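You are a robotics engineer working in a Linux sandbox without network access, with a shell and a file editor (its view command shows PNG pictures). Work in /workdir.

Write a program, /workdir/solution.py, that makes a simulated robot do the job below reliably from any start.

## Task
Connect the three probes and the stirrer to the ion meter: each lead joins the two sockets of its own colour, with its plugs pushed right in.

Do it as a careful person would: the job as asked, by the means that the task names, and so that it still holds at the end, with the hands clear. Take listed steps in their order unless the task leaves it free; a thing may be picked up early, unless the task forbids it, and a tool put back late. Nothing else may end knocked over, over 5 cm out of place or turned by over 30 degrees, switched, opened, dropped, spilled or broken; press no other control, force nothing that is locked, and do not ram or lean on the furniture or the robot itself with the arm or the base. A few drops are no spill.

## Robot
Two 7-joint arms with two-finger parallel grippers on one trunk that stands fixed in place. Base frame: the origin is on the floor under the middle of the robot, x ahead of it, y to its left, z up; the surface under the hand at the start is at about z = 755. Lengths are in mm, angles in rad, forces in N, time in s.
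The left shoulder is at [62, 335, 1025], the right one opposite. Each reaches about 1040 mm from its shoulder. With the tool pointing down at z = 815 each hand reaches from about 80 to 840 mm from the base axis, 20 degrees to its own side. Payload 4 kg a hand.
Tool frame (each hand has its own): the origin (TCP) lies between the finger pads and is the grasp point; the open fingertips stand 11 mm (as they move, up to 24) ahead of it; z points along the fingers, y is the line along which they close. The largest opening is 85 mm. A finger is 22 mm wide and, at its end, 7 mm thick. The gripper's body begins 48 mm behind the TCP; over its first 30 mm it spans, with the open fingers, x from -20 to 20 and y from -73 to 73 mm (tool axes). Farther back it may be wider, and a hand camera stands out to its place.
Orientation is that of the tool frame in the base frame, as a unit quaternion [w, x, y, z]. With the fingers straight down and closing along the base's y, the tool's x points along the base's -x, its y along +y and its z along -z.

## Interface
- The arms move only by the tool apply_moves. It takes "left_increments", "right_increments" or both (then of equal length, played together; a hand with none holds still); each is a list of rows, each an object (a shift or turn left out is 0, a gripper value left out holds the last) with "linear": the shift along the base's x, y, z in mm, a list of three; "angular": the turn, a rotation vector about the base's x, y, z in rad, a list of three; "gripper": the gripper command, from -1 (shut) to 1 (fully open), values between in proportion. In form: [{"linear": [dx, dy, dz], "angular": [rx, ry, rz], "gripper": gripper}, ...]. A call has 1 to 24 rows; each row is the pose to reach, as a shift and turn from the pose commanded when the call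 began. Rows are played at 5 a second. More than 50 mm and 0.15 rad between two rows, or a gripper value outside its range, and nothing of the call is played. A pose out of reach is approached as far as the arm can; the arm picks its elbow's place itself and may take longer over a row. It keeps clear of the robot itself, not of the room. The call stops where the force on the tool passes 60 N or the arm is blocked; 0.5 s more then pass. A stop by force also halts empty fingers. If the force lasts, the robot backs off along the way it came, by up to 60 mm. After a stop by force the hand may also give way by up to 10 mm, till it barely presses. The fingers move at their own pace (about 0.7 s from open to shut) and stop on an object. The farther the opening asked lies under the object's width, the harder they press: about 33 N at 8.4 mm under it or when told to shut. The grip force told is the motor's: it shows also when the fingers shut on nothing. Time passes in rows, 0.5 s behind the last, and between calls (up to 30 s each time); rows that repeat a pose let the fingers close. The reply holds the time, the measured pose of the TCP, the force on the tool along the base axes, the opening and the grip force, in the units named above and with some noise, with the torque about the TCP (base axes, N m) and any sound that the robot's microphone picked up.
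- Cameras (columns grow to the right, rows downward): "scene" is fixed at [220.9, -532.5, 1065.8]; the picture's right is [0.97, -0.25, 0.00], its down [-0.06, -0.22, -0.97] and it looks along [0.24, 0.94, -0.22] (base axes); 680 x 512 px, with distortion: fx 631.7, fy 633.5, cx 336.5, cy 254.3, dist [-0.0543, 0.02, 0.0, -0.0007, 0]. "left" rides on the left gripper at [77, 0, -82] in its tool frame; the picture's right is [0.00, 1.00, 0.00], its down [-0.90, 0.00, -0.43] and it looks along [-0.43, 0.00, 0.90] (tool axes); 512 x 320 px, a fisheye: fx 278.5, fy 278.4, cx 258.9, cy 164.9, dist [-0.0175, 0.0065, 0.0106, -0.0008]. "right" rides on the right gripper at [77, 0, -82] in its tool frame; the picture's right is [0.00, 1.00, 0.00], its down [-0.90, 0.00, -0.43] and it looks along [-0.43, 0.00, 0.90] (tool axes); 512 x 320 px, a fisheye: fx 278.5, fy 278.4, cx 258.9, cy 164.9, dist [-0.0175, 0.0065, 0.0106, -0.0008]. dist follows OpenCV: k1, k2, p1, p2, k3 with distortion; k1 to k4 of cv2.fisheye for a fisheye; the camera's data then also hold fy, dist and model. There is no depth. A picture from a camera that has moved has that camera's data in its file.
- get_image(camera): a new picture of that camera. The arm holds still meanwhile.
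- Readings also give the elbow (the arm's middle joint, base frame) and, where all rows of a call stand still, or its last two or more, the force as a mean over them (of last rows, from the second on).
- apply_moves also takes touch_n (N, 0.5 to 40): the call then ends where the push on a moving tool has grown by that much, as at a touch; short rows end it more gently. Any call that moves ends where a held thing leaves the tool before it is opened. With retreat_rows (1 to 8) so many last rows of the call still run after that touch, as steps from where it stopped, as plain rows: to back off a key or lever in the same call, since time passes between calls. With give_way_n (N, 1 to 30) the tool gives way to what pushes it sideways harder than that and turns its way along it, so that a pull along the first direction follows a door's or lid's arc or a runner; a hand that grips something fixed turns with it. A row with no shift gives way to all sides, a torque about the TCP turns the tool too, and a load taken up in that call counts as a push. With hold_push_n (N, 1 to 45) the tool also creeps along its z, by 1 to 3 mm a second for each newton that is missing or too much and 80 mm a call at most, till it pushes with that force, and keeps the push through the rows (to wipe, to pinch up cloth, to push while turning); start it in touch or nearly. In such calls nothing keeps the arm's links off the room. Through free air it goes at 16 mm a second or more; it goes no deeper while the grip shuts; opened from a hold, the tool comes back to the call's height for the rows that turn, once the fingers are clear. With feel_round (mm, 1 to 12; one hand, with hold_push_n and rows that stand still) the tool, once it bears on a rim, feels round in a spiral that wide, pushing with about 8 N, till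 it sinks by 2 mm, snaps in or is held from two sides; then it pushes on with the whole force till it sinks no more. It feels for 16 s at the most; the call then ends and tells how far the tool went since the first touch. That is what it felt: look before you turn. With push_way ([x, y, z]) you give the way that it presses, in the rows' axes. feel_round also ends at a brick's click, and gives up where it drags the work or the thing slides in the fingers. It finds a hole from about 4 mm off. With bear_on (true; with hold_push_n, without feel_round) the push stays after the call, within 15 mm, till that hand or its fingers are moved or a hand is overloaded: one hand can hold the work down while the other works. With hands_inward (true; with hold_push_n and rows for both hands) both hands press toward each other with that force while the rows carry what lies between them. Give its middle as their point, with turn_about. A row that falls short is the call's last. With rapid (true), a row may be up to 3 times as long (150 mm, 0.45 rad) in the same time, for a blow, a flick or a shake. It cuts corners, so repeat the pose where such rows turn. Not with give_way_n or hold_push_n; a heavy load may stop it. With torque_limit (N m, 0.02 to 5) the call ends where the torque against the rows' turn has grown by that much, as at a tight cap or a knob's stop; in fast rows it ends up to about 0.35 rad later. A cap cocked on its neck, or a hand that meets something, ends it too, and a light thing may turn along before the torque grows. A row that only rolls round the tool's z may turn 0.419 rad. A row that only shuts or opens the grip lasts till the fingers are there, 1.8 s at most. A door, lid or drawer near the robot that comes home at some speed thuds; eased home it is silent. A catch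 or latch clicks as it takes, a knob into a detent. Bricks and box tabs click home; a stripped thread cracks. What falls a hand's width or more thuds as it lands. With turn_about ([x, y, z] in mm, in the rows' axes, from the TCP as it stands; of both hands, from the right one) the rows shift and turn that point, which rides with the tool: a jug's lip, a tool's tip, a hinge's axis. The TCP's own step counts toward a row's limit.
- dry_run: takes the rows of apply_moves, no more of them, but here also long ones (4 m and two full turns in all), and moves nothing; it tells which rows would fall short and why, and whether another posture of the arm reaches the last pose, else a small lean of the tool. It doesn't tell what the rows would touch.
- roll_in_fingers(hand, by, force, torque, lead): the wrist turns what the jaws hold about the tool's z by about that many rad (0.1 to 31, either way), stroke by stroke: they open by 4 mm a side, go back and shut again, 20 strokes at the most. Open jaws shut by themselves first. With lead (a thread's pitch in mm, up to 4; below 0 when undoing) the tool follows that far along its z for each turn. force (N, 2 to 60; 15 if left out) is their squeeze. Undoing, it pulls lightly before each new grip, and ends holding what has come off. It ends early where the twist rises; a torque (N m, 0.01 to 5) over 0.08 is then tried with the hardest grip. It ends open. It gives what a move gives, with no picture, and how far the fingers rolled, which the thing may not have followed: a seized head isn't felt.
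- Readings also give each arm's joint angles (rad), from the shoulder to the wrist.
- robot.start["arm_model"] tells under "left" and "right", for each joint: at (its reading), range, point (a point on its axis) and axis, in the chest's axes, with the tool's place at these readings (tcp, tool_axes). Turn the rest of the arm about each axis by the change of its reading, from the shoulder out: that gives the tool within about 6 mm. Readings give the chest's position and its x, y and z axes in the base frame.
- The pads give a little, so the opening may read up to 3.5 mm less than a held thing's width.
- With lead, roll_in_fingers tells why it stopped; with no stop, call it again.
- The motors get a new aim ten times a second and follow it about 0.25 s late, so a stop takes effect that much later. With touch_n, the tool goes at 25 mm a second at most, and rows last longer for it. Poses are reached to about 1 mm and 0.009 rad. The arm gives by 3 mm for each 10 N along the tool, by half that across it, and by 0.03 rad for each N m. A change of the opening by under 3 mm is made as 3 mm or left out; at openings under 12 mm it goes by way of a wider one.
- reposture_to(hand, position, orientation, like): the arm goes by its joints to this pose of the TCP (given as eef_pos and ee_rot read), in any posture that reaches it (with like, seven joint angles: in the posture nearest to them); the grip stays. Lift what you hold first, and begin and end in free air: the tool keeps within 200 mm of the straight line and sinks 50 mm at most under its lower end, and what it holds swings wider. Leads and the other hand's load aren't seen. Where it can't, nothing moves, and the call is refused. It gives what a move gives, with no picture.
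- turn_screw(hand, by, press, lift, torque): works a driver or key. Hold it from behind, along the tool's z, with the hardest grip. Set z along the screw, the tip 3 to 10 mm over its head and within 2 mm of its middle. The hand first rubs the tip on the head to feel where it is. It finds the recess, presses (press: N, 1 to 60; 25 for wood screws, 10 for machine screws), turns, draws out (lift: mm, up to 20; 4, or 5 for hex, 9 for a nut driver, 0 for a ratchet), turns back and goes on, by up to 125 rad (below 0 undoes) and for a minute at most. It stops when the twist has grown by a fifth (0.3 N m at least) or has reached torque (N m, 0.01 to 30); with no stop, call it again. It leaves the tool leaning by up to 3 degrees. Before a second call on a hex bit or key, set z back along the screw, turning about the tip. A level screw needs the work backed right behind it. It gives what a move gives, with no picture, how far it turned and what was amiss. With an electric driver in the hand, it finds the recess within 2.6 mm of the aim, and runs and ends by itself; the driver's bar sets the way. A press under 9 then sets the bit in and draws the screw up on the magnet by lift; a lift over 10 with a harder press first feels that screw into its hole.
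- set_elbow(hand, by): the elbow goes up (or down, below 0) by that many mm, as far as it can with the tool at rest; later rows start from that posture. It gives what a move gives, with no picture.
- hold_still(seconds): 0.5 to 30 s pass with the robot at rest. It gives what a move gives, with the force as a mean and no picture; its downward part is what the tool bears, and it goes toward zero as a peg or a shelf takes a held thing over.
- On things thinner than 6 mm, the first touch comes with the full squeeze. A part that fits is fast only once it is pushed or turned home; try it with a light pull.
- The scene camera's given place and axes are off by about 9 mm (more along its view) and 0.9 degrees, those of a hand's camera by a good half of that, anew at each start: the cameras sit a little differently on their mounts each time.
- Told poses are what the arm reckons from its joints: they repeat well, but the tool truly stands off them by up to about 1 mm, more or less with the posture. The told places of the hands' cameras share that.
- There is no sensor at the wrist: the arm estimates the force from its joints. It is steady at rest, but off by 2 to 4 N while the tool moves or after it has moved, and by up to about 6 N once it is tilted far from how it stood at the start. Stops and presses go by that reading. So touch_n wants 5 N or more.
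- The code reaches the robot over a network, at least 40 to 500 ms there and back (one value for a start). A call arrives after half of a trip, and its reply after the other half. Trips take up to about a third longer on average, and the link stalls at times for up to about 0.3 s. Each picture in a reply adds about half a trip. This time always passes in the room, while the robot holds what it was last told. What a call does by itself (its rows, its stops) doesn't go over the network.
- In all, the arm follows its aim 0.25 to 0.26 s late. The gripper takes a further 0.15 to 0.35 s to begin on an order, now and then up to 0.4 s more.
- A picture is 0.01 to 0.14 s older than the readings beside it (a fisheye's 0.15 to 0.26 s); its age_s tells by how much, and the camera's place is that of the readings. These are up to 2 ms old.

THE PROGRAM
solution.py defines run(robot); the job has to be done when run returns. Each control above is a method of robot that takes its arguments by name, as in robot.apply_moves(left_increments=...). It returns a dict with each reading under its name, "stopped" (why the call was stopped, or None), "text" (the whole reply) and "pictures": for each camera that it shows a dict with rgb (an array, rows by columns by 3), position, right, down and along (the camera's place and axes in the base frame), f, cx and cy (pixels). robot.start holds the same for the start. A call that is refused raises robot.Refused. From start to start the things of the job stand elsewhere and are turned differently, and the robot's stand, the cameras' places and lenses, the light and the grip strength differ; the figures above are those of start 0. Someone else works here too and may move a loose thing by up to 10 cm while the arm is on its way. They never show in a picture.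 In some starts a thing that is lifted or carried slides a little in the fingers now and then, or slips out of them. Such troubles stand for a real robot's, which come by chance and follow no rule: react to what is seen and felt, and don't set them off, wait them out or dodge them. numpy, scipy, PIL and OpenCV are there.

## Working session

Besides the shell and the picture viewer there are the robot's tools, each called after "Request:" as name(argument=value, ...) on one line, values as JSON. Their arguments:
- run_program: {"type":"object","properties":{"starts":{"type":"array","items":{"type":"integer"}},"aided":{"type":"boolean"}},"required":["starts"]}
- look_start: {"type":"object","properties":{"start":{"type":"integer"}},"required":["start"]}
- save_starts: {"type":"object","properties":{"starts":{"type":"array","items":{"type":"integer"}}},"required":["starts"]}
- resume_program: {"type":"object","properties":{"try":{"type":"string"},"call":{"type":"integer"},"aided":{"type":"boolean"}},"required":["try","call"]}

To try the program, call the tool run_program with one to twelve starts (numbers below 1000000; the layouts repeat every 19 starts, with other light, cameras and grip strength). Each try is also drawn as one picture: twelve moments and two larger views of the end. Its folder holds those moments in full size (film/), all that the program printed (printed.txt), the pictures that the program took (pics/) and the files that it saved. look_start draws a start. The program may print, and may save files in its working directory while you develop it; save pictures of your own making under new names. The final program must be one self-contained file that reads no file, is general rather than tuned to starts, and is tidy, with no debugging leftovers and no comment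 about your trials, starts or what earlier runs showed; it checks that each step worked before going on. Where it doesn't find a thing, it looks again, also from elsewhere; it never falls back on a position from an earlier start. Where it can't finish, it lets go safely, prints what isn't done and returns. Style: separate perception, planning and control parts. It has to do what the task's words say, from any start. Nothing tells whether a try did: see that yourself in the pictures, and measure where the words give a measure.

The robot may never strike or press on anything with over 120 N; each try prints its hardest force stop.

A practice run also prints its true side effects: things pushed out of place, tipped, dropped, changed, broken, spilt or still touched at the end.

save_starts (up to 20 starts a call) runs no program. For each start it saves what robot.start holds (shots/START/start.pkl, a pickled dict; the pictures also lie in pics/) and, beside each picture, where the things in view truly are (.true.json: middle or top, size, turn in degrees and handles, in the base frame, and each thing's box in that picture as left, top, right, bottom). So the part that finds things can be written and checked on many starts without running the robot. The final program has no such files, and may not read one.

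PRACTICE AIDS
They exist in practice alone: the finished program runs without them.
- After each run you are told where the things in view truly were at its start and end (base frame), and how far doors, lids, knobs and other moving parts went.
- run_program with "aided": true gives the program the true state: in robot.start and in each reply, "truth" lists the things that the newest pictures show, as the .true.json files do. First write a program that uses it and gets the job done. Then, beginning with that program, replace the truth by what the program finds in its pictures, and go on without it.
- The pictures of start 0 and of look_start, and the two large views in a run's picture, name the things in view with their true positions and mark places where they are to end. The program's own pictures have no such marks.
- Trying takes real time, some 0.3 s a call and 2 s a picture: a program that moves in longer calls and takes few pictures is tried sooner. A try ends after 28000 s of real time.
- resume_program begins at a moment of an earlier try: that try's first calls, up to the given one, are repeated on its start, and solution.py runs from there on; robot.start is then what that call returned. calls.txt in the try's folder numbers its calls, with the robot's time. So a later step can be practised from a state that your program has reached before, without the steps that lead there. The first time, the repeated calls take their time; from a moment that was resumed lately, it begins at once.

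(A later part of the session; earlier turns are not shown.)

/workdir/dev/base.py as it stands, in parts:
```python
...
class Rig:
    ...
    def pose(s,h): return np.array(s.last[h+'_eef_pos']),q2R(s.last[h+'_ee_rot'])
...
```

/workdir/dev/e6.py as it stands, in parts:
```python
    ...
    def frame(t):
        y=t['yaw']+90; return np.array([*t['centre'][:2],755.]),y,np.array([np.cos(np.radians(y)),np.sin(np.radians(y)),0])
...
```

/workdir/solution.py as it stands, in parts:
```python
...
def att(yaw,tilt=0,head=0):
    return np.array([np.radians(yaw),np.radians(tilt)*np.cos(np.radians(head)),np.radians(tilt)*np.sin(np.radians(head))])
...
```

View /workdir/v/m.png

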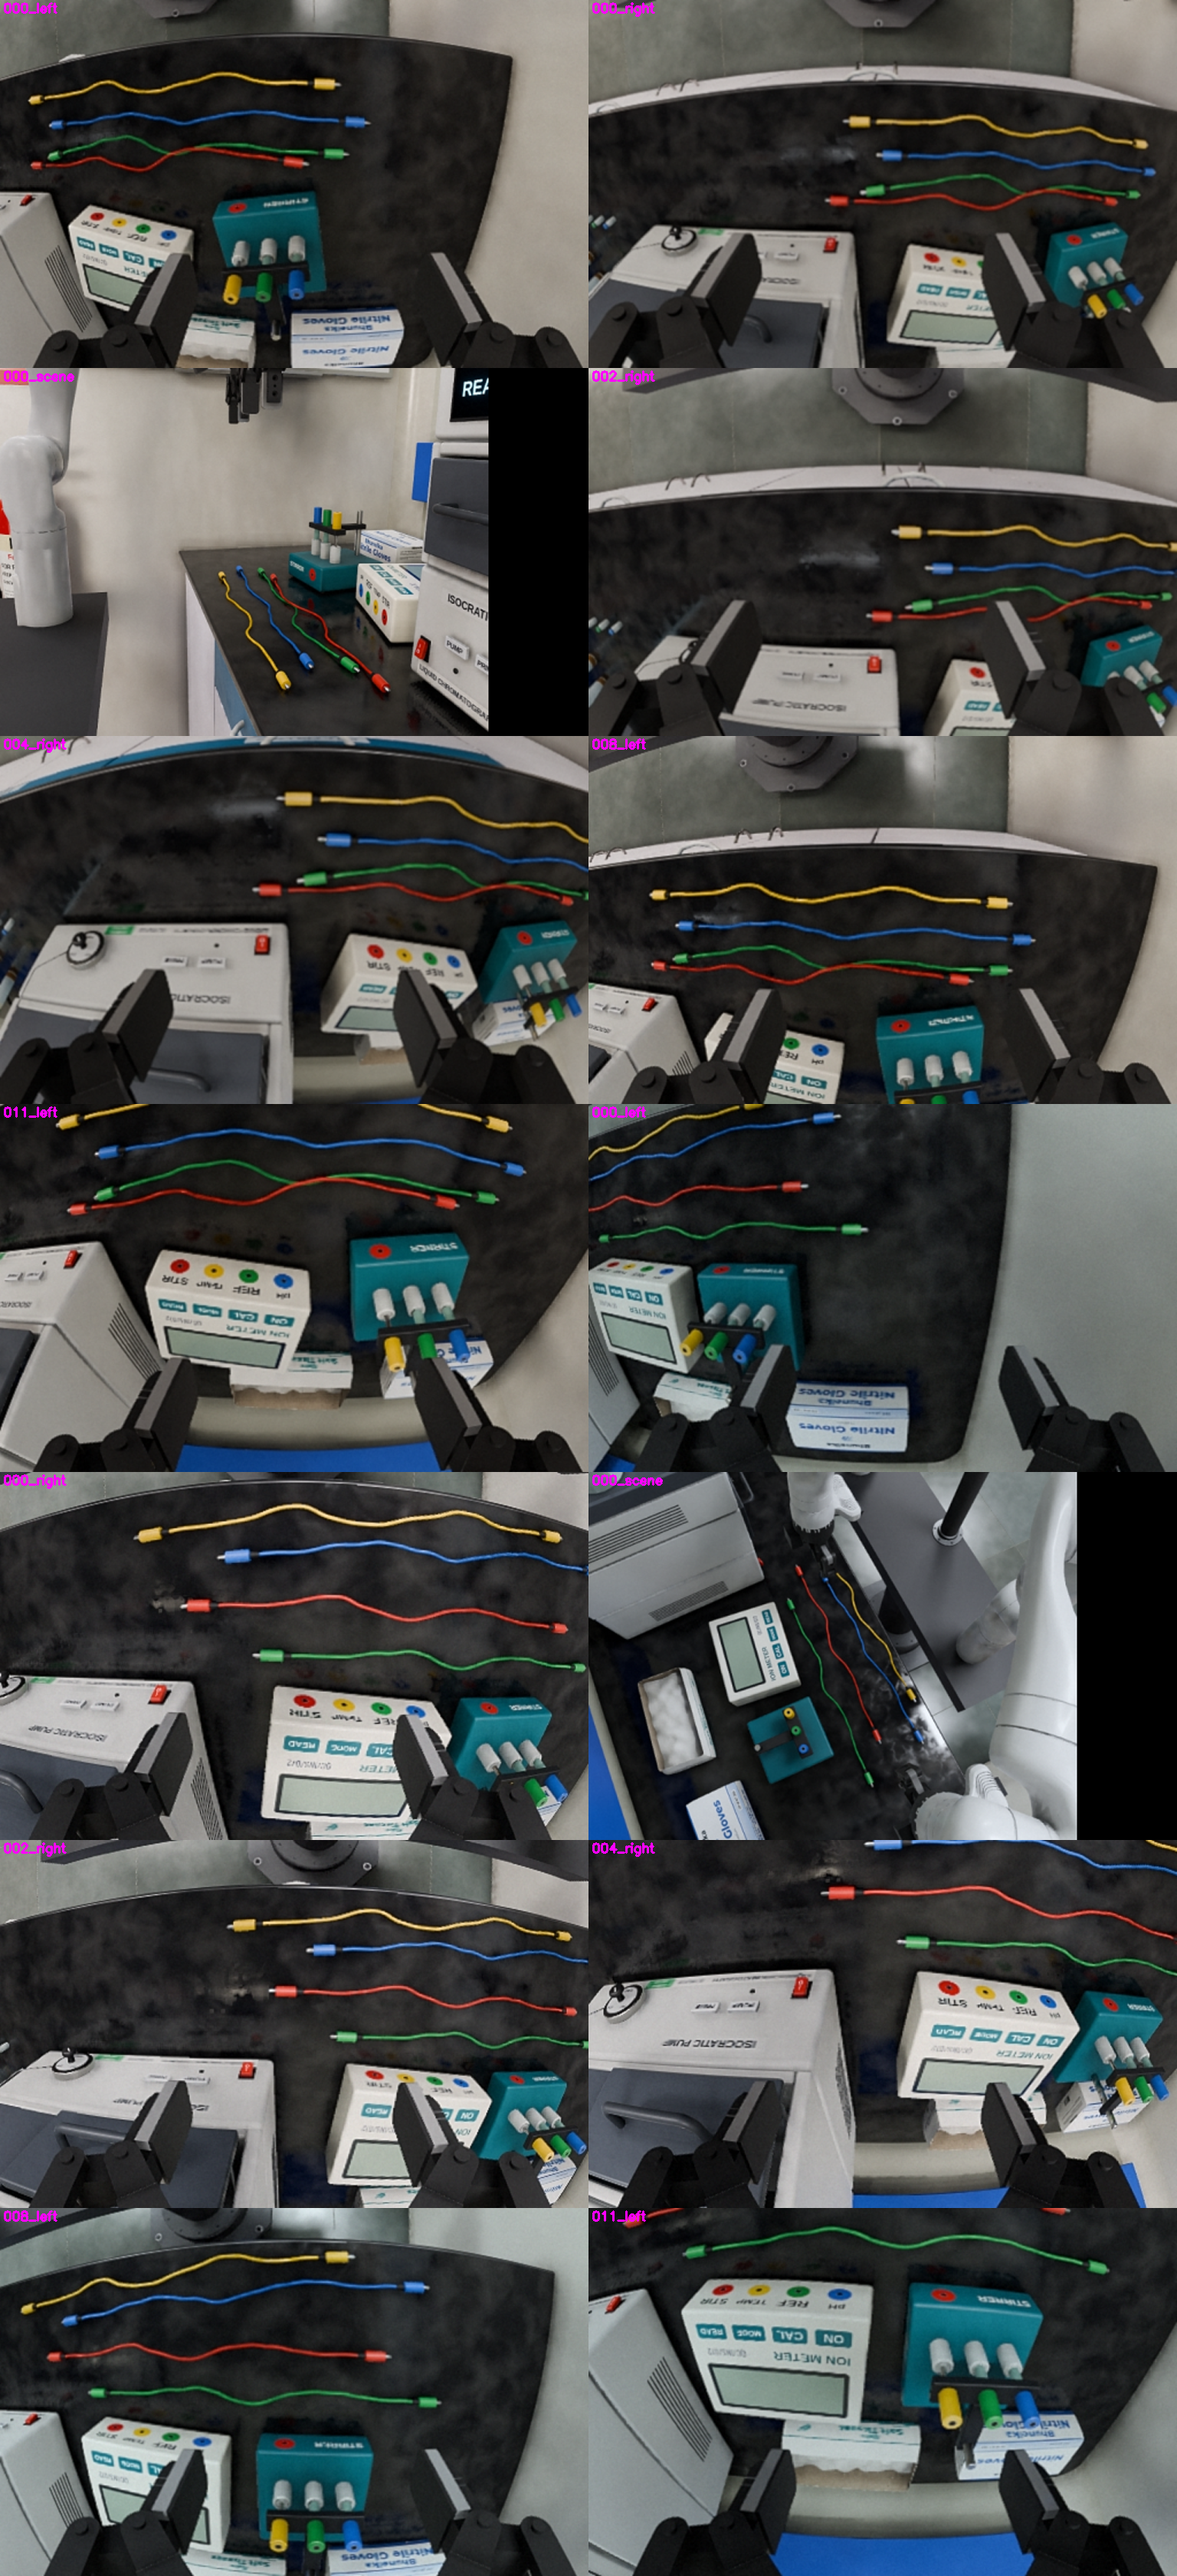

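```bash
cd /workdir; mkdir -p src; cat > src/0_head.py <<'EOF'
"""Connects three probes and a stirrer to an ion meter with four coloured leads.

Lengths are in mm, forces in N and angles in rad, all in the robot's base frame.
"""
import cv2
import numpy as np
from scipy.optimize import least_squares
from scipy.spatial.transform import Rotation

rad = np.radians
UP = np.array([0.0, 0.0, 1.0])
BENCH_Z = 755.0
COLOURS = ("blue", "green", "yellow", "red")

# A plug, from its tip: steel pin, coloured barrel, black sleeve, cord.
PIN_LENGTH = 9.0
BARREL_LENGTH = 26.5
BARREL_RADIUS = 7.0
SLEEVE_LENGTH = 10.0
PLUG_REST_Z = BENCH_Z + 6.0
CORD_LENGTH = 450.0

# The hand camera's place in the tool frame.
CAMERA_AT = np.array([77.0, 0.0, -82.0])


def unit(v):
    v = np.asarray(v, float)
    return v / (np.linalg.norm(v) + 1e-12)


def heading(angle):
    return np.array([np.cos(angle), np.sin(angle), 0.0])


def bearing(v):
    return float(np.arctan2(v[1], v[0]))


def turn(vector):
    return cv2.Rodrigues(np.asarray(vector, float))[0]


def turn_between(start, end):
    return Rotation.from_matrix(end @ start.T).as_rotvec()


def ramp(value, low, high):
    return np.clip((value - low) / (high - low), 0.0, 1.0)


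EOF
cat > src/1_perception.py <<'EOF'
# ======================================================================
# Perception
# ======================================================================

HUES = {"red": (5, 22), "yellow": (46, 20), "green": (130, 34), "teal": (185, 22), "blue": (218, 22)}


class View:
    """One fisheye picture, with the correction of its camera's mount."""

    def __init__(self, picture, mount):
        u, _, vt = np.linalg.svd([picture["right"], picture["down"], picture["along"]])
        self.told_axes = u @ vt
        self.told_place = np.array(picture["position"], float)
        self.focal = np.array([picture["f"], picture["fy"]])
        self.centre = np.array([picture["cx"], picture["cy"]])
        self.dist = np.array(picture["dist"], float)
        self.rgb = np.asarray(picture["rgb"], np.float32) / 255.0
        self.hsv = cv2.cvtColor(cv2.GaussianBlur(self.rgb, (0, 0), 0.7), cv2.COLOR_RGB2HSV)
        self.layers = {}
        self.set_mount(mount)

    def set_mount(self, mount):
        self.place = self.told_place + self.told_axes.T @ mount[:3]
        self.axes = turn(mount[3:]).T @ self.told_axes

    def project(self, points):
        q = (np.asarray(points, float) - self.place) @ self.axes.T
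        r = np.hypot(q[..., 0], q[..., 1]) + 1e-9
        angle = np.minimum(np.arctan2(r, q[..., 2]), 1.5)
        bent = angle * np.polyval(np.r_[self.dist[::-1], 1.0], angle**2)
        return q[..., :2] * (bent / r)[..., None] * self.focal + self.centre

    def layer(self, name):
        """How well each pixel shows that colour, from 0 to 1."""
        if name not in self.layers:
            hue, saturation, value = cv2.split(self.hsv)
            if name == "value":
                layer = value
            elif name == "white":
                layer = ramp(value, 0.22, 0.38) * ramp(-saturation, -0.45, -0.3)
            else:
                middle, spread = HUES[name]
                off = np.abs((hue - middle + 180) % 360 - 180)
                layer = (ramp(-off, -spread - 4, -spread + 4) * ramp(saturation, 0.3, 0.5)
                         * ramp(saturation * value, 0.07, 0.15))
            self.layers[name] = layer.astype(np.float32)
        return self.layers[name]

    def sample(self, image, points, outside=0.0):
        """What an image holds at a two-dimensional array of points in the room."""
        pixels = self.project(points).astype(np.float32)
        return cv2.remap(image, pixels[..., 0], pixels[..., 1], cv2.INTER_LINEAR, borderValue=outside)


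class Socket:
    def __init__(self, place, inward, radius):
        self.place = np.array(place, float)
        self.inward = np.array(inward, float)
        self.radius = radius


class Instrument:
    """A rigid thing with sockets. Its own x runs from its front inward, z up from the bench."""

    def __init__(self, name, sockets, marks, boxes):
        self.name, self.sockets, self.marks, self.boxes = name, sockets, marks, boxes
        self.pose = None

    def to_room(self, points, pose=None):
        x, y, yaw = self.pose if pose is None else pose
        return np.asarray(points, float) @ turn(UP * yaw).T + [x, y, BENCH_Z]

    def to_own(self, points):
        x, y, yaw = self.pose
        return (np.asarray(points, float) - [x, y, BENCH_Z]) @ turn(UP * yaw)

    def socket(self, colour):
        own = self.sockets[colour]
        return Socket(self.to_room(own.place), turn(UP * self.pose[2]) @ own.inward, own.radius)


def ion_meter():
    sockets = {c: Socket((0, 69 - 46 * i, 34), (1, 0, 0), 13.0) for i, c in enumerate(COLOURS)}
    marks = [(c, s.place + (0, side, 0), 1.0) for c, s in sockets.items() for side in (-8, 8)]
    marks += [("white", (0, y, 34), 0.6) for y in (-92, -46, 0, 46, 92)]
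    marks += [("white", (8, y, 79), 0.4) for y in (-90, -30, 30, 90)]
    return Instrument("ion meter", sockets, marks, [((0, -105, 0), (172, 105, 79))])


def probe_stand():
    sockets = {c: Socket((55, 40 - 40 * i, 165), (0, 0, -1), 9.0) for i, c in enumerate(COLOURS[:3])}
    marks = [(c, s.place - (0, 0, down), 1.0) for c, s in sockets.items() for down in (8, 24)]
    sockets["red"] = Socket((0, -40, 34), (1, 0, 0), 13.0)
    marks += [("red", (0, y, 34), 1.0) for y in (-48, -32)]
    marks += [("teal", (0, y, 34), 0.6) for y in (-64, -16, 66)]
    marks += [("teal", (14, y, 65), 0.4) for y in (-64, -20, 20, 64)]
    boxes = [((0, -75, 0), (162, 75, 65)), ((42, -58, 65), (68, 58, 166)), ((68, -12, 65), (150, 12, 170))]
    return Instrument("probe stand", sockets, marks, boxes)


def level_grid(low, high, z, step):
    """Points on a level plane: rows run along x, columns along y."""
    x, y = np.meshgrid(np.arange(low[0], high[0], step), np.arange(low[1], high[1], step), indexing="ij")
    return np.dstack([x, y, np.full(x.shape, float(z))])


def search_instrument(instrument, views, low, high, yaws, step=3.0):
    """The pose within the limits at which the marks match best, and how well (0 to 1)."""
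    pad = int(150 / step)
    low, high = np.asarray(low, float), np.asarray(high, float)
    maps = {}
    for name, z in {(name, place[2]) for name, place, _ in instrument.marks}:
        grid = level_grid(low - pad * step, high + pad * step, BENCH_Z + z, step)
        seen = np.max([view.sample(view.layer(name), grid) for view in views], axis=0)
        maps[name, z] = cv2.GaussianBlur(seen, (0, 0), 2.5 / step)
    rows, columns = np.array(grid.shape[:2]) - 2 * pad
    best = (-1.0, None)
    for yaw in yaws:
        total = np.zeros((rows, columns), np.float32)
        for name, place, weight in instrument.marks:
            i, j = pad + np.rint((turn(UP * yaw) @ place)[:2] / step).astype(int)
            total += weight * maps[name, place[2]][i:i + rows, j:j + columns]
        cell = np.unravel_index(np.argmax(total), total.shape)
        if total[cell] > best[0]:
            best = (total[cell], np.r_[low + np.array(cell) * step, yaw])
    return best[1], float(best[0]) / sum(weight for *_, weight in instrument.marks)


EOF
cat > dev/t1.py <<'EOF'
import pickle,json,glob,time
for f in ('0_head','1_perception'): exec(open(f'/workdir/src/{f}.py').read())
np.set_printoptions(precision=1,suppress=True,linewidth=160)
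for s in range(19):
    st=pickle.load(open(f'/workdir/shots/{s}/start.pkl','rb'))
    th={t['name']:t for f in glob.glob(f'/workdir/shots/{s}/pics/*.true.json') for t in json.load(open(f))['things']}
    out=f'{s} '
    for I,d in((ion_meter(),85),(probe_stand(),80)):
        for h in('left','right'):
            t0=time.time();p,q=search_instrument(I,[View(st['pictures'][h],np.zeros(6))],(380,-250),(850,600),rad(np.arange(-45,46,3)))
            out+=f' {h[0]} {p[:2]} {np.degrees(p[2]):.0f} q{q:.2f}'
        if I.name in th:
            t=th[I.name]; y=t['yaw']+90; out+=f" T {np.array(t['centre'][:2])-heading(rad(y))[:2]*d} {y:.0f}"
        out+=' | '
    sw=th.get('liquid chromatograph power switch',{})
    print(out, sw.get('centre'),sw.get('axis'), st['left_eef_pos'],st['right_eef_pos'])
print(time.time()-t0)
EOF
python dev/t1.py
```

```text
0  l [629. 164.] -12 q0.92 r [620. 155.] -12 q0.62 |  l [587. 392.] 6 q0.98 r [581. 383.] 6 q0.95 |  [575.0, -60.0, 809.0] [0.0, 1.0, 0.0] [448.7, 438.1, 1112.1] [375.9, 16.2, 1107.7]
1  l [614. 224.] 3 q0.63 r [533.  47.] 12 q0.92 |  l [500. 287.] 15 q0.87 r [497. 284.] 15 q0.97 |  [475.0, -160.0, 809.0] [0.0, 1.0, 0.0] [458.4, 439.6, 1108.6] [374.7, -31.6, 1030.4]
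2  l [695. 233.] -3 q0.60 r [566.  53.] 9 q0.91 |  l [563. 305.] 15 q0.91 r [560. 293.] 15 q0.78 |  [525.0, -160.0, 809.0] [0.0, 1.0, 0.0] [498.9, 458.5, 1081.6] [454.6, -69.0, 1039.0]
3  l [590.  98.] -24 q0.92 r [584.  95.] -24 q0.82 |  l [581. 308.] 3 q0.97 r [575. 299.] 0 q0.92 |  [525.0, -110.0, 809.0] [0.0, 1.0, 0.0] [405.7, 361.4, 1126.7] [375.7, 4.1, 1116.9]
4  l [521.  95.] -18 q0.77 r [509. 110.] -15 q0.82 |  l [515. 335.] 15 q0.92 r [503. 344.] 9 q0.94 |  [475.0, -110.0, 809.0] [0.0, 1.0, 0.0] [433.8, 557.3, 1096.2] [375.7, 19.6, 1083.7]
5  l [659. 137.] 0 q0.75 r [659. 125.] 0 q0.66 |  l [620. 350.] 12 q0.87 r [629. 347.] -9 q0.46 |  [575.0, -110.0, 809.0] [0.0, 1.0, 0.0] [502.1, 437.5, 1066.6] [376.3, -18.3, 1037.0]
6  l [611. 149.] -9 q0.81 r [620. 143.] -9 q0.67 |  l [578. 362.] 9 q0.92 r [593. 359.] 0 q0.94 |  [575.0, -60.0, 809.0] [0.0, 1.0, 0.0] [411.0, 473.8, 1133.2] [375.6, 16.8, 1119.2]
7  l [596.  83.] 3 q0.82 r [593.  95.] 6 q0.67 |  l [566. 323.] 9 q0.79 r [566. 329.] 6 q0.56 |  [525.0, -110.0, 809.0] [0.0, 1.0, 0.0] [432.9, 447.7, 1060.2] [374.6, -32.0, 1042.5]
8  l [506. 140.] -3 q0.66 r [503. 158.] -3 q0.83 |  l [551. 395.] -9 q0.98 r [545. 407.] -9 q0.90 |  [475.0, -60.0, 809.0] [0.0, 1.0, 0.0] [420.7, 464.4, 1129.9] [376.1, 5.5, 1087.7]
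9  l [572. 110.] -12 q0.78 r [785. 491.] 45 q0.64 |  l [551. 323.] 15 q0.74 r [557. 314.] 15 q0.96 T [562.7 315.4] 12 |  [525.0, -160.0, 809.0] [0.0, 1.0, 0.0] [469.1, 415.9, 1085.4] [375.3, -27.0, 1051.2]
10  l [692.  86.] -6 q0.67 r [695.  80.] -9 q0.66 |  l [689. 278.] 36 q0.98 r [689. 266.] 33 q0.79 |  [625.0, -160.0, 809.0] [0.0, 1.0, 0.0] [457.0, 293.7, 1099.1] [454.4, -70.4, 1062.8]
11  l [587. 131.] -6 q0.77 r [593. 119.] -6 q0.81 |  l [584. 350.] 3 q0.77 r [587. 344.] 6 q0.69 |  [575.0, -110.0, 809.0] [0.0, 1.0, 0.0] [408.4, 475.1, 1136.3] [376.1, 18.2, 1100.8]
12  l [569.  50.] 15 q0.54 r [575.  59.] 12 q0.92 |  l [542. 308.] 3 q0.80 r [548. 317.] 0 q0.95 T [544. 315.] 0 |  [525.0, -160.0, 809.0] [0.0, 1.0, 0.0] [476.8, 407.3, 1038.1] [376.0, -10.6, 1057.4]
13  l [572.  95.] -3 q0.78 r [581.  92.] -3 q0.81 |  l [587. 338.] 3 q0.96 r [593. 338.] 0 q0.83 T [597.  339.4] -1 |  [525.0, -160.0, 809.0] [0.0, 1.0, 0.0] [506.9, 369.0, 1030.0] [376.1, -4.1, 1075.1]
14  l [599.  53.] -9 q0.86 r [608.  65.] -9 q0.83 |  l [644. 257.] 3 q0.99 r [662. 272.] 0 q0.96 |  [575.0, -160.0, 809.0] [0.0, 1.0, 0.0] [418.3, 347.4, 1092.9] [451.1, -88.4, 1114.4]
15  l [680.  65.] -6 q0.61 r [683.  65.] -3 q0.86 |  l [674. 251.] 33 q0.98 r [683. 251.] 27 q0.98 |  [625.0, -160.0, 809.0] [0.0, 1.0, 0.0] [373.4, 270.2, 1127.5] [450.6, -90.5, 1122.1]
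16  l [536.  71.] -3 q0.55 r [539.  59.] -3 q0.90 |  l [542. 296.] -3 q0.77 r [545. 290.] -9 q0.94 |  [525.0, -160.0, 809.0] [0.0, 1.0, 0.0] [456.8, 429.2, 1107.4] [374.8, -38.0, 1071.0]
17  l [500. 146.] -6 q0.69 r [494. 119.] -9 q0.88 T [499.6 124.4] -7 |  l [509. 359.] 0 q0.95 r [506. 329.] -3 q0.73 |  [475.0, -110.0, 809.0] [0.0, 1.0, 0.0] [435.8, 557.3, 1099.7] [373.5, 44.9, 1006.2]
18  l [728. 110.] -15 q0.71 r [596.  53.] -3 q0.85 |  l [575. 245.] 6 q0.94 r [569. 248.] 3 q0.76 T [576.1 246.8] 3 |  [525.0, -160.0, 809.0] [0.0, 1.0, 0.0] [506.7, 479.1, 1071.1] [374.4, -35.6, 1124.6]
0.08819794654846191
```

```bash
cd /workdir; df -h . | tail -1; head -c 1500 runs/009_start0/calls.txt; cat runs/009_start0/pics/002_right.json; python - <<'EOF'
import pickle
log=pickle.load(open('runs/007_start0/log.pkl','rb'))
k,r=log[5]; print(k, r.keys()); print(r['text'])
EOF
cat dev/e5.py
```

```text
/dev/vda        252G  1.6G   80G   2% /
1 1.7 s apply_moves
2 1.9 s get_image
3 4.0 s apply_moves
4 4.3 s get_image
5 6.6 s apply_moves
6 8.6 s apply_moves
7 8.8 s get_image
8 11.6 s apply_moves
9 11.9 s get_image
{"position": [290.5, -50.9, 1148.0], "right": [-0.0017, 1.0, 0.0034], "down": [0.9377, 0.0004, 0.3474], "along": [0.3474, 0.0038, -0.9377], "f": 278.5, "cx": 258.9, "cy": 164.9, "fy": 278.4, "dist": [-0.0175, 0.0065, 0.0106, -0.0008], "model": "fisheye", "age_s": 0.228}pic dict_keys(['stopped', 'text', 'taken', 'truth', 'pictures'])
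taken
def held(t,h=5.5,back=21.5):
    t=np.radians(t); f=np.array([np.cos(t),0,np.sin(t)]); u=np.array([np.sin(t),0,-np.cos(t)])
    return np.array([-11,0,24.])+f*back+u*h, f
n=unit([45,-9.9,0]); m=np.array([-n[1],n[0],0]); up=np.array([0,0,1.]); A=np.array([n,m,up])
S=np.array([623.7,138.97,789]); R0=toolR(np.degrees(np.arctan2(n[1],n[0])),25); o,a=held(25)
def run(robot):
    g=Rig(robot); h='right'; T=[0]
    def mv(rows,tag=None,**kw):
        r=g.note('m',robot.apply_moves(right_increments=rows,**kw))
        if tag:
            p,R=g.pose(h)
            print(f"  {tag} dt {r['time']-T[0]:.1f} tip",A@(p+R@o-S),'rot',np.degrees(A@Rot.from_matrix(R@R0.T).as_rotvec()).round(1),'F',(A@r[h+'_contact_force']).round(1),r['stopped'] and r['stopped'][:60] or '',[l.replace('the right tool went since the first touch','') for l in r['text'].split('\n') if not l.startswith(('left_','right_','chest','time','left joints','right joints'))],[((A@(t['centre']-S)).round(1).tolist(),t['tilt']) for t in r['truth'] if t['name']=='ion meter' or ('lead p' in t['name'] and t['centre'][2]>770)])
        T[0]=r['time']; return r
    def to(off,tag=None,k=2):
        for i in range(k):
            p,R=g.pose(h); r=mv([{'linear':(S+A.T@off-R0@o-p).tolist(),'angular':Rot.from_matrix(R0@R.T).as_rotvec().tolist()}]*2,tag if i==k-1 else None)
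    for meth,dy,dz in [(1,0,0),(1,0,-1),(1,0,1),(1,1,0),(1,-1,0),(1,0,-2),(1,0,2),(2,0,0),(2,0,-2),(2,2,2),(2,-3,0)]:
        print('trial',meth,dy,dz)
        to([-12,dy,dz],'pre')
        if meth==1: r=mv([{}]*15,'push',hold_push_n=25,push_way=n.tolist())
        else: r=mv([{}]*3,'feel',hold_push_n=25,feel_round=4,push_way=n.tolist())
        if 'snap' in r['text']:
            mv([{'gripper':-.5}]*3,'open'); mv([{'linear':(-n*15).tolist()}]*2); to([0,0,0],k=2); mv([{'gripper':-1}]*4,'regrip')
            mv([{'linear':(-n*k).tolist()} for k in(5,10,15,20,25,30)],'pull')
        else: mv([{'linear':(-n*k).tolist()} for k in(5,10,15,20,25,30)],'back')
        if g.last[h+'_opening']<9: break
    g.save()
```

```bash
cd /workdir; python - <<'EOF'
import re
p='src/1_perception.py'; s=open(p).read()
old=s[s.index("    marks = [(c, s.place + (0, side"):s.index("def level_grid")]
new='''    marks = [(c, s.place + (0, side, 0)) for c, s in sockets.items() for side in (-8, 8)]
    body = [("white", (0, y, 34)) for y in (-92, -46, 0, 46, 92)]
    body += [("white", (8, y, 79)) for y in (-90, -30, 30, 90)]
    return Instrument("ion meter", sockets, (marks, body), [((0, -105, 0), (172, 105, 79))])


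def probe_stand():
    sockets = {c: Socket((55, 40 - 40 * i, 165), (0, 0, -1), 9.0) for i, c in enumerate(COLOURS[:3])}
    marks = [(c, s.place - (0, 0, down)) for c, s in sockets.items() for down in (8, 24)]
    sockets["red"] = Socket((0, -40, 34), (1, 0, 0), 13.0)
    marks += [("red", (0, y, 34)) for y in (-48, -32)]
    body = [("teal", (0, y, 34)) for y in (-64, -16, 66)]
    body += [("teal", (14, y, 65)) for y in (-64, -20, 20, 64)]
    boxes = [((0, -75, 0), (162, 75, 65)), ((42, -58, 65), (68, 58, 166)), ((68, -12, 65), (150, 12, 170))]
    return Instrument("probe stand", sockets, (marks, body), boxes)


'''
s=s.replace(old,new)
old=s[s.index("    maps = {}\n"):]
new='''    maps = {}
    for name, z in {(name, place[2]) for group in instrument.marks for name, place in group}:
        grid = level_grid(low - pad * step, high + pad * step, BENCH_Z + z, step)
        seen = np.max([view.sample(view.layer(name), grid) for view in views], axis=0)
        maps[name, z] = cv2.GaussianBlur(seen, (0, 0), 2.5 / step)
    rows, columns = np.array(grid.shape[:2]) - 2 * pad
    best_match, best_pose = -1.0, None
    for yaw in yaws:
        match = 1.0
        for group in instrument.marks:
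            total = np.zeros((rows, columns), np.float32)
            for name, place in group:
                i, j = pad + np.rint((turn(UP * yaw) @ place)[:2] / step).astype(int)
                total += maps[name, place[2]][i:i + rows, j:j + columns]
            match = match * total / len(group)
        cell = np.unravel_index(np.argmax(match), match.shape)
        if match[cell] > best_match:
            best_match, best_pose = float(match[cell]), np.r_[low + np.array(cell) * step, yaw]
    return best_pose, best_match


'''
s=s.replace(old,new); open(p,'w').write(s)
EOF
cat > src/2_planning.py <<'EOF'
# ======================================================================
# Planning
# ======================================================================

LOWEST_YAW = rad(-150)


def attitude(yaw, tilt=0.0, toward=None):
    """The tool's x heads at yaw, then its fingers lean from the vertical toward a heading."""
    toward = yaw if toward is None else toward
    return np.array([yaw, tilt * np.cos(toward), tilt * np.sin(toward)])


def axes_of(att):
    x = heading(att[0])
    return turn([att[2], -att[1], 0]) @ np.column_stack([x, np.cross(-UP, x), -UP])


def attitude_of(axes):
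    lean = unit(axes[:2, 2]) * np.arccos(np.clip(-axes[2, 2], -1, 1))
    yaw = bearing(turn([lean[1], -lean[0], 0]).T @ axes[:, 0])
    return np.r_[(yaw - LOWEST_YAW) % (2 * np.pi) + LOWEST_YAW, lean]


def straight_path(start, end, step=40.0, angle_step=0.11):
    """Poses from one (place, axes) to another, within the wrist's range of turn."""
    a, b = attitude_of(start[1]), attitude_of(end[1])
    count = int(np.ceil(max(np.linalg.norm(end[0] - start[0]) / step, np.linalg.norm(b - a) / angle_step, 1)))
    return [(start[0] + (end[0] - start[0]) * t, axes_of(a + (b - a) * t))
            for t in np.linspace(0, 1, count + 1)[1:]]


def viewing_pose(target, distance, att):
    """The tool pose that has the target in the clear part of the hand's picture."""
    axes = axes_of(att)
    return target - axes @ (unit([-0.5, 0, 0.87]) * distance + CAMERA_AT), axes


EOF
cat > src/3_control.py <<'EOF'
# ======================================================================
# Control
# ======================================================================

class Arm:
    """One arm with its gripper and its camera."""

    def __init__(self, robot, side, readings):
        self.robot, self.side, self.readings = robot, side, readings
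        self.mount = np.zeros(6)

    def reading(self, name):
        return self.readings[f"{self.side}_{name}"]

    @property
    def place(self):
        return np.array(self.reading("eef_pos"), float)

    @property
    def axes(self):
        w, x, y, z = self.reading("ee_rot")
        return Rotation.from_quat([x, y, z, w]).as_matrix()

    @property
    def pose(self):
        return self.place, self.axes

    def play(self, poses, opening=None, **options):
        """Runs through the poses, counted from where the tool is. Gives the last reply."""
        for first in range(0, len(poses), 24):
            place, axes = self.pose
            rows = [{"linear": (p - place).tolist(), "angular": turn_between(axes, a).tolist()}
                    for p, a in poses[first:first + 24]]
            if opening is not None:
                rows[0]["gripper"] = float(np.clip(opening / 42.5 - 1, -1, 1))
            reply = self.robot.apply_moves(**{f"{self.side}_increments": rows}, **options)
            self.readings.update(reply)
            if reply["stopped"]:
                break
        return reply

    def go(self, pose, opening=None, step=40.0, rest=0, **options):
        path = straight_path(self.pose, pose, step)
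        return self.play(path + path[-1:] * rest, opening, **options)

    def look(self):
        return View(self.robot.get_image(camera=self.side)["pictures"][self.side], self.mount)


EOF
cat > dev/debug.py <<'EOF'

# ---- development wrapper (not part of the final program)
import pickle as _pickle, traceback as _tb
np.set_printoptions(precision=1, suppress=True, linewidth=170)
class _Proxy:
    def __init__(s, r):
        s._r = r; s.start = r.start; s.Refused = r.Refused; s.log = [('start', {}, s._strip(r.start))]; s.n = 0
    def _strip(s, rep):
        rep = dict(rep); rep['pictures'] = {k: {a: b for a, b in v.items() if a != 'rgb'} for k, v in (rep.get('pictures') or {}).items()}
        return rep
    def __getattr__(s, name):
        f = getattr(s._r, name)
        def call(**kw):
            s.n += 1
            try: rep = f(**kw)
            except s._r.Refused as e:
                print('#', s.n, name, 'REFUSED', e); s.log.append((name, kw, {'refused': str(e)})); raise
            s.log.append((name, kw, s._strip(rep)))
            ex = [l for l in rep['text'].split('\n') if not l.startswith(('left_', 'right_', 'chest', 'time', 'left joints', 'right joints', 'taken'))]
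            if name not in ('get_image', 'dry_run') and (ex or rep['stopped']) and (_VERBOSE or not ('touch_n' in kw or 'hold_push_n' in kw)): print('#', s.n, ' | '.join(ex)[:200])
            return rep
        return call
_run = run
_VERBOSE = False
_P = None
def D(*a): print('[%d]' % _P.n, *a)
def run(robot):
    global _P
    _P = _Proxy(robot)
    try: _run(_P)
    except Exception: print(_tb.format_exc())
    finally: _pickle.dump(_P.log, open('log.pkl', 'wb'))
EOF
cat > dev/e7.py <<'EOF'
def run(robot):
    rd=dict(robot.start); L,R=Arm(robot,'left',rd),Arm(robot,'right',rd)
    A=lambda y,t=0,h=None: attitude(rad(y),rad(t),None if h is None else rad(h))
    def at(arm,p,a,op=None):
        arm.go((np.array(p,float),axes_of(a)),op,rest=2); v=arm.look()
        D(arm.side,arm.place,'err %.1f'%np.linalg.norm(arm.place-p),np.round(arm.reading('joint angles'),1),np.round(arm.reading('elbow'))); return v
    def look(arm,T,d,a): return at(arm,viewing_pose(T,d,a)[0],a)
    vr=[at(R,[360,-50,1060],A(180,-5,0),0),at(R,[360,20,1020],A(180,20,0))]
    R.go((np.array([330,-200,1080.]),axes_of(A(180))))
    vl=[at(L,[380,360,1070],A(150,-5,0),0),at(L,[430,320,1060],A(150,22,0))]
    M,S=ion_meter(),probe_stand(); yaws=rad(np.arange(-51,52,3))
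    M.pose,q=search_instrument(M,vr[1:],(380,-250),(850,600),yaws); D('meter',M.pose[:2],np.degrees(M.pose[2]),q)
    S.pose,q=search_instrument(S,vl[1:],(380,-250),(850,600),yaws); D('stand',S.pose[:2],np.degrees(S.pose[2]),q)
    ym,ys=np.degrees([M.pose[2],S.pose[2]])
    F=S.to_room([0,-20,34]); P=S.to_room([55,0,165])
    look(L,P,220,A(150,30,-30))
    look(L,(F+P)/2,290,A(90,30,20))
    look(L,P,230,A(80,10,0))
    look(L,(F+P)/2,300,A(10,50,0))
    look(L,F,230,A(ys,45,ys))
    look(L,(F+P)/2,290,A(-50,35,-10))
    at(L,[430,440,1000],A(0,10,90))
    at(L,[430,440,930],A(90,25,90))
    L.go((np.array([380,480,1080.]),axes_of(A(90))))
    F=M.to_room([0,0,34])
    R.go((np.array([380,50,1020.]),axes_of(A(180,20,0))))
    look(R,F,250,A(180,25,ym+10))
    look(R,F,230,A(135,35,ym+20))
    look(R,F,240,A(90,35,ym+25))
    look(R,F,230,A(45,45,ym+10))
    look(R,F,230,A(ym,48,ym))
    look(R,F,250,A(-50,35,ym-5))
    at(R,[F[0]-200,F[1]-110,930],A(-90,25,-90))
EOF
cat > build.sh <<'EOF'
#!/bin/bash
# build.sh [extra dev files]: development build with the logging wrapper
cd /workdir; cat src/[0-3]_*.py "$@" dev/debug.py > solution.py
EOF
chmod +x build.sh; ./build.sh dev/e7.py; python dev/t1.py | cut -c1-150
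```

```text
0  l [629. 164.] -12 q0.88 r [620. 155.] -9 q0.41 |  l [587. 392.] 6 q0.97 r [575. 377.] 9 q0.88 |  [575.0, -60.0, 809.0] [0.0, 1.0, 0.0] [448.7, 438.
1  l [617. 221.] 3 q0.33 r [533.  47.] 12 q0.87 |  l [500. 287.] 15 q0.80 r [494. 281.] 15 q0.95 |  [475.0, -160.0, 809.0] [0.0, 1.0, 0.0] [458.4, 439
2  l [698. 230.] -6 q0.30 r [566.  53.] 9 q0.85 |  l [563. 305.] 15 q0.86 r [560. 293.] 15 q0.66 |  [525.0, -160.0, 809.0] [0.0, 1.0, 0.0] [498.9, 458
3  l [590.  98.] -24 q0.84 r [584.  95.] -24 q0.68 |  l [581. 308.] 3 q0.95 r [575. 299.] 0 q0.86 |  [525.0, -110.0, 809.0] [0.0, 1.0, 0.0] [405.7, 36
4  l [521.  95.] -18 q0.61 r [509. 110.] -15 q0.71 |  l [515. 335.] 15 q0.87 r [500. 338.] 15 q0.89 |  [475.0, -110.0, 809.0] [0.0, 1.0, 0.0] [433.8, 
5  l [659. 137.] 0 q0.61 r [659. 125.] 0 q0.44 |  l [620. 350.] 12 q0.81 r [629. 347.] -9 q0.24 |  [575.0, -110.0, 809.0] [0.0, 1.0, 0.0] [502.1, 437.
6  l [611. 149.] -9 q0.70 r [620. 143.] -9 q0.48 |  l [578. 362.] 9 q0.88 r [593. 359.] 0 q0.90 |  [575.0, -60.0, 809.0] [0.0, 1.0, 0.0] [411.0, 473.8
7  l [596.  83.] 3 q0.72 r [593.  95.] 6 q0.47 |  l [569. 326.] 3 q0.67 r [566. 329.] 6 q0.37 |  [525.0, -110.0, 809.0] [0.0, 1.0, 0.0] [432.9, 447.7,
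8  l [506. 140.] -3 q0.47 r [503. 158.] -3 q0.73 |  l [551. 395.] -9 q0.96 r [542. 407.] -12 q0.80 |  [475.0, -60.0, 809.0] [0.0, 1.0, 0.0] [420.7, 46
9  l [572. 110.] -12 q0.65 r [581.  95.] -15 q0.44 |  l [551. 323.] 15 q0.62 r [557. 314.] 15 q0.92 T [562.7 315.4] 12 |  [525.0, -160.0, 809.0] [0.0,
10  l [692.  86.] -6 q0.47 r [695.  80.] -9 q0.49 |  l [686. 281.] 33 q0.97 r [686. 263.] 33 q0.70 |  [625.0, -160.0, 809.0] [0.0, 1.0, 0.0] [457.0, 2
11  l [587. 131.] -6 q0.64 r [593. 119.] -6 q0.65 |  l [584. 350.] 3 q0.65 r [587. 341.] 6 q0.50 |  [575.0, -110.0, 809.0] [0.0, 1.0, 0.0] [408.4, 475
12  l [569.  50.] 15 q0.29 r [575.  59.] 12 q0.83 |  l [542. 311.] 3 q0.71 r [545. 314.] 0 q0.88 T [544. 315.] 0 |  [525.0, -160.0, 809.0] [0.0, 1.0, 
13  l [572.  95.] -3 q0.65 r [581.  89.] -3 q0.65 |  l [587. 338.] 3 q0.92 r [593. 338.] 0 q0.74 T [597.  339.4] -1 |  [525.0, -160.0, 809.0] [0.0, 1.
14  l [599.  53.] -9 q0.74 r [608.  65.] -9 q0.73 |  l [644. 257.] 3 q0.98 r [662. 272.] 0 q0.92 |  [575.0, -160.0, 809.0] [0.0, 1.0, 0.0] [418.3, 347
15  l [680.  65.] -6 q0.40 r [683.  65.] -3 q0.78 |  l [674. 251.] 33 q0.97 r [683. 251.] 27 q0.95 |  [625.0, -160.0, 809.0] [0.0, 1.0, 0.0] [373.4, 2
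16  l [536.  71.] -3 q0.30 r [539.  59.] -3 q0.84 |  l [542. 296.] -3 q0.66 r [545. 290.] -9 q0.88 |  [525.0, -160.0, 809.0] [0.0, 1.0, 0.0] [456.8, 4
17  l [500. 146.] -6 q0.52 r [494. 119.] -9 q0.79 T [499.6 124.4] -7 |  l [509. 359.] 0 q0.92 r [506. 329.] -3 q0.57 |  [475.0, -110.0, 809.0] [0.0, 1
18  l [728. 110.] -15 q0.54 r [596.  53.] -3 q0.76 |  l [575. 248.] 6 q0.88 r [569. 248.] 0 q0.60 T [576.1 246.8] 3 |  [525.0, -160.0, 809.0] [0.0, 1.
0.07212257385253906
```

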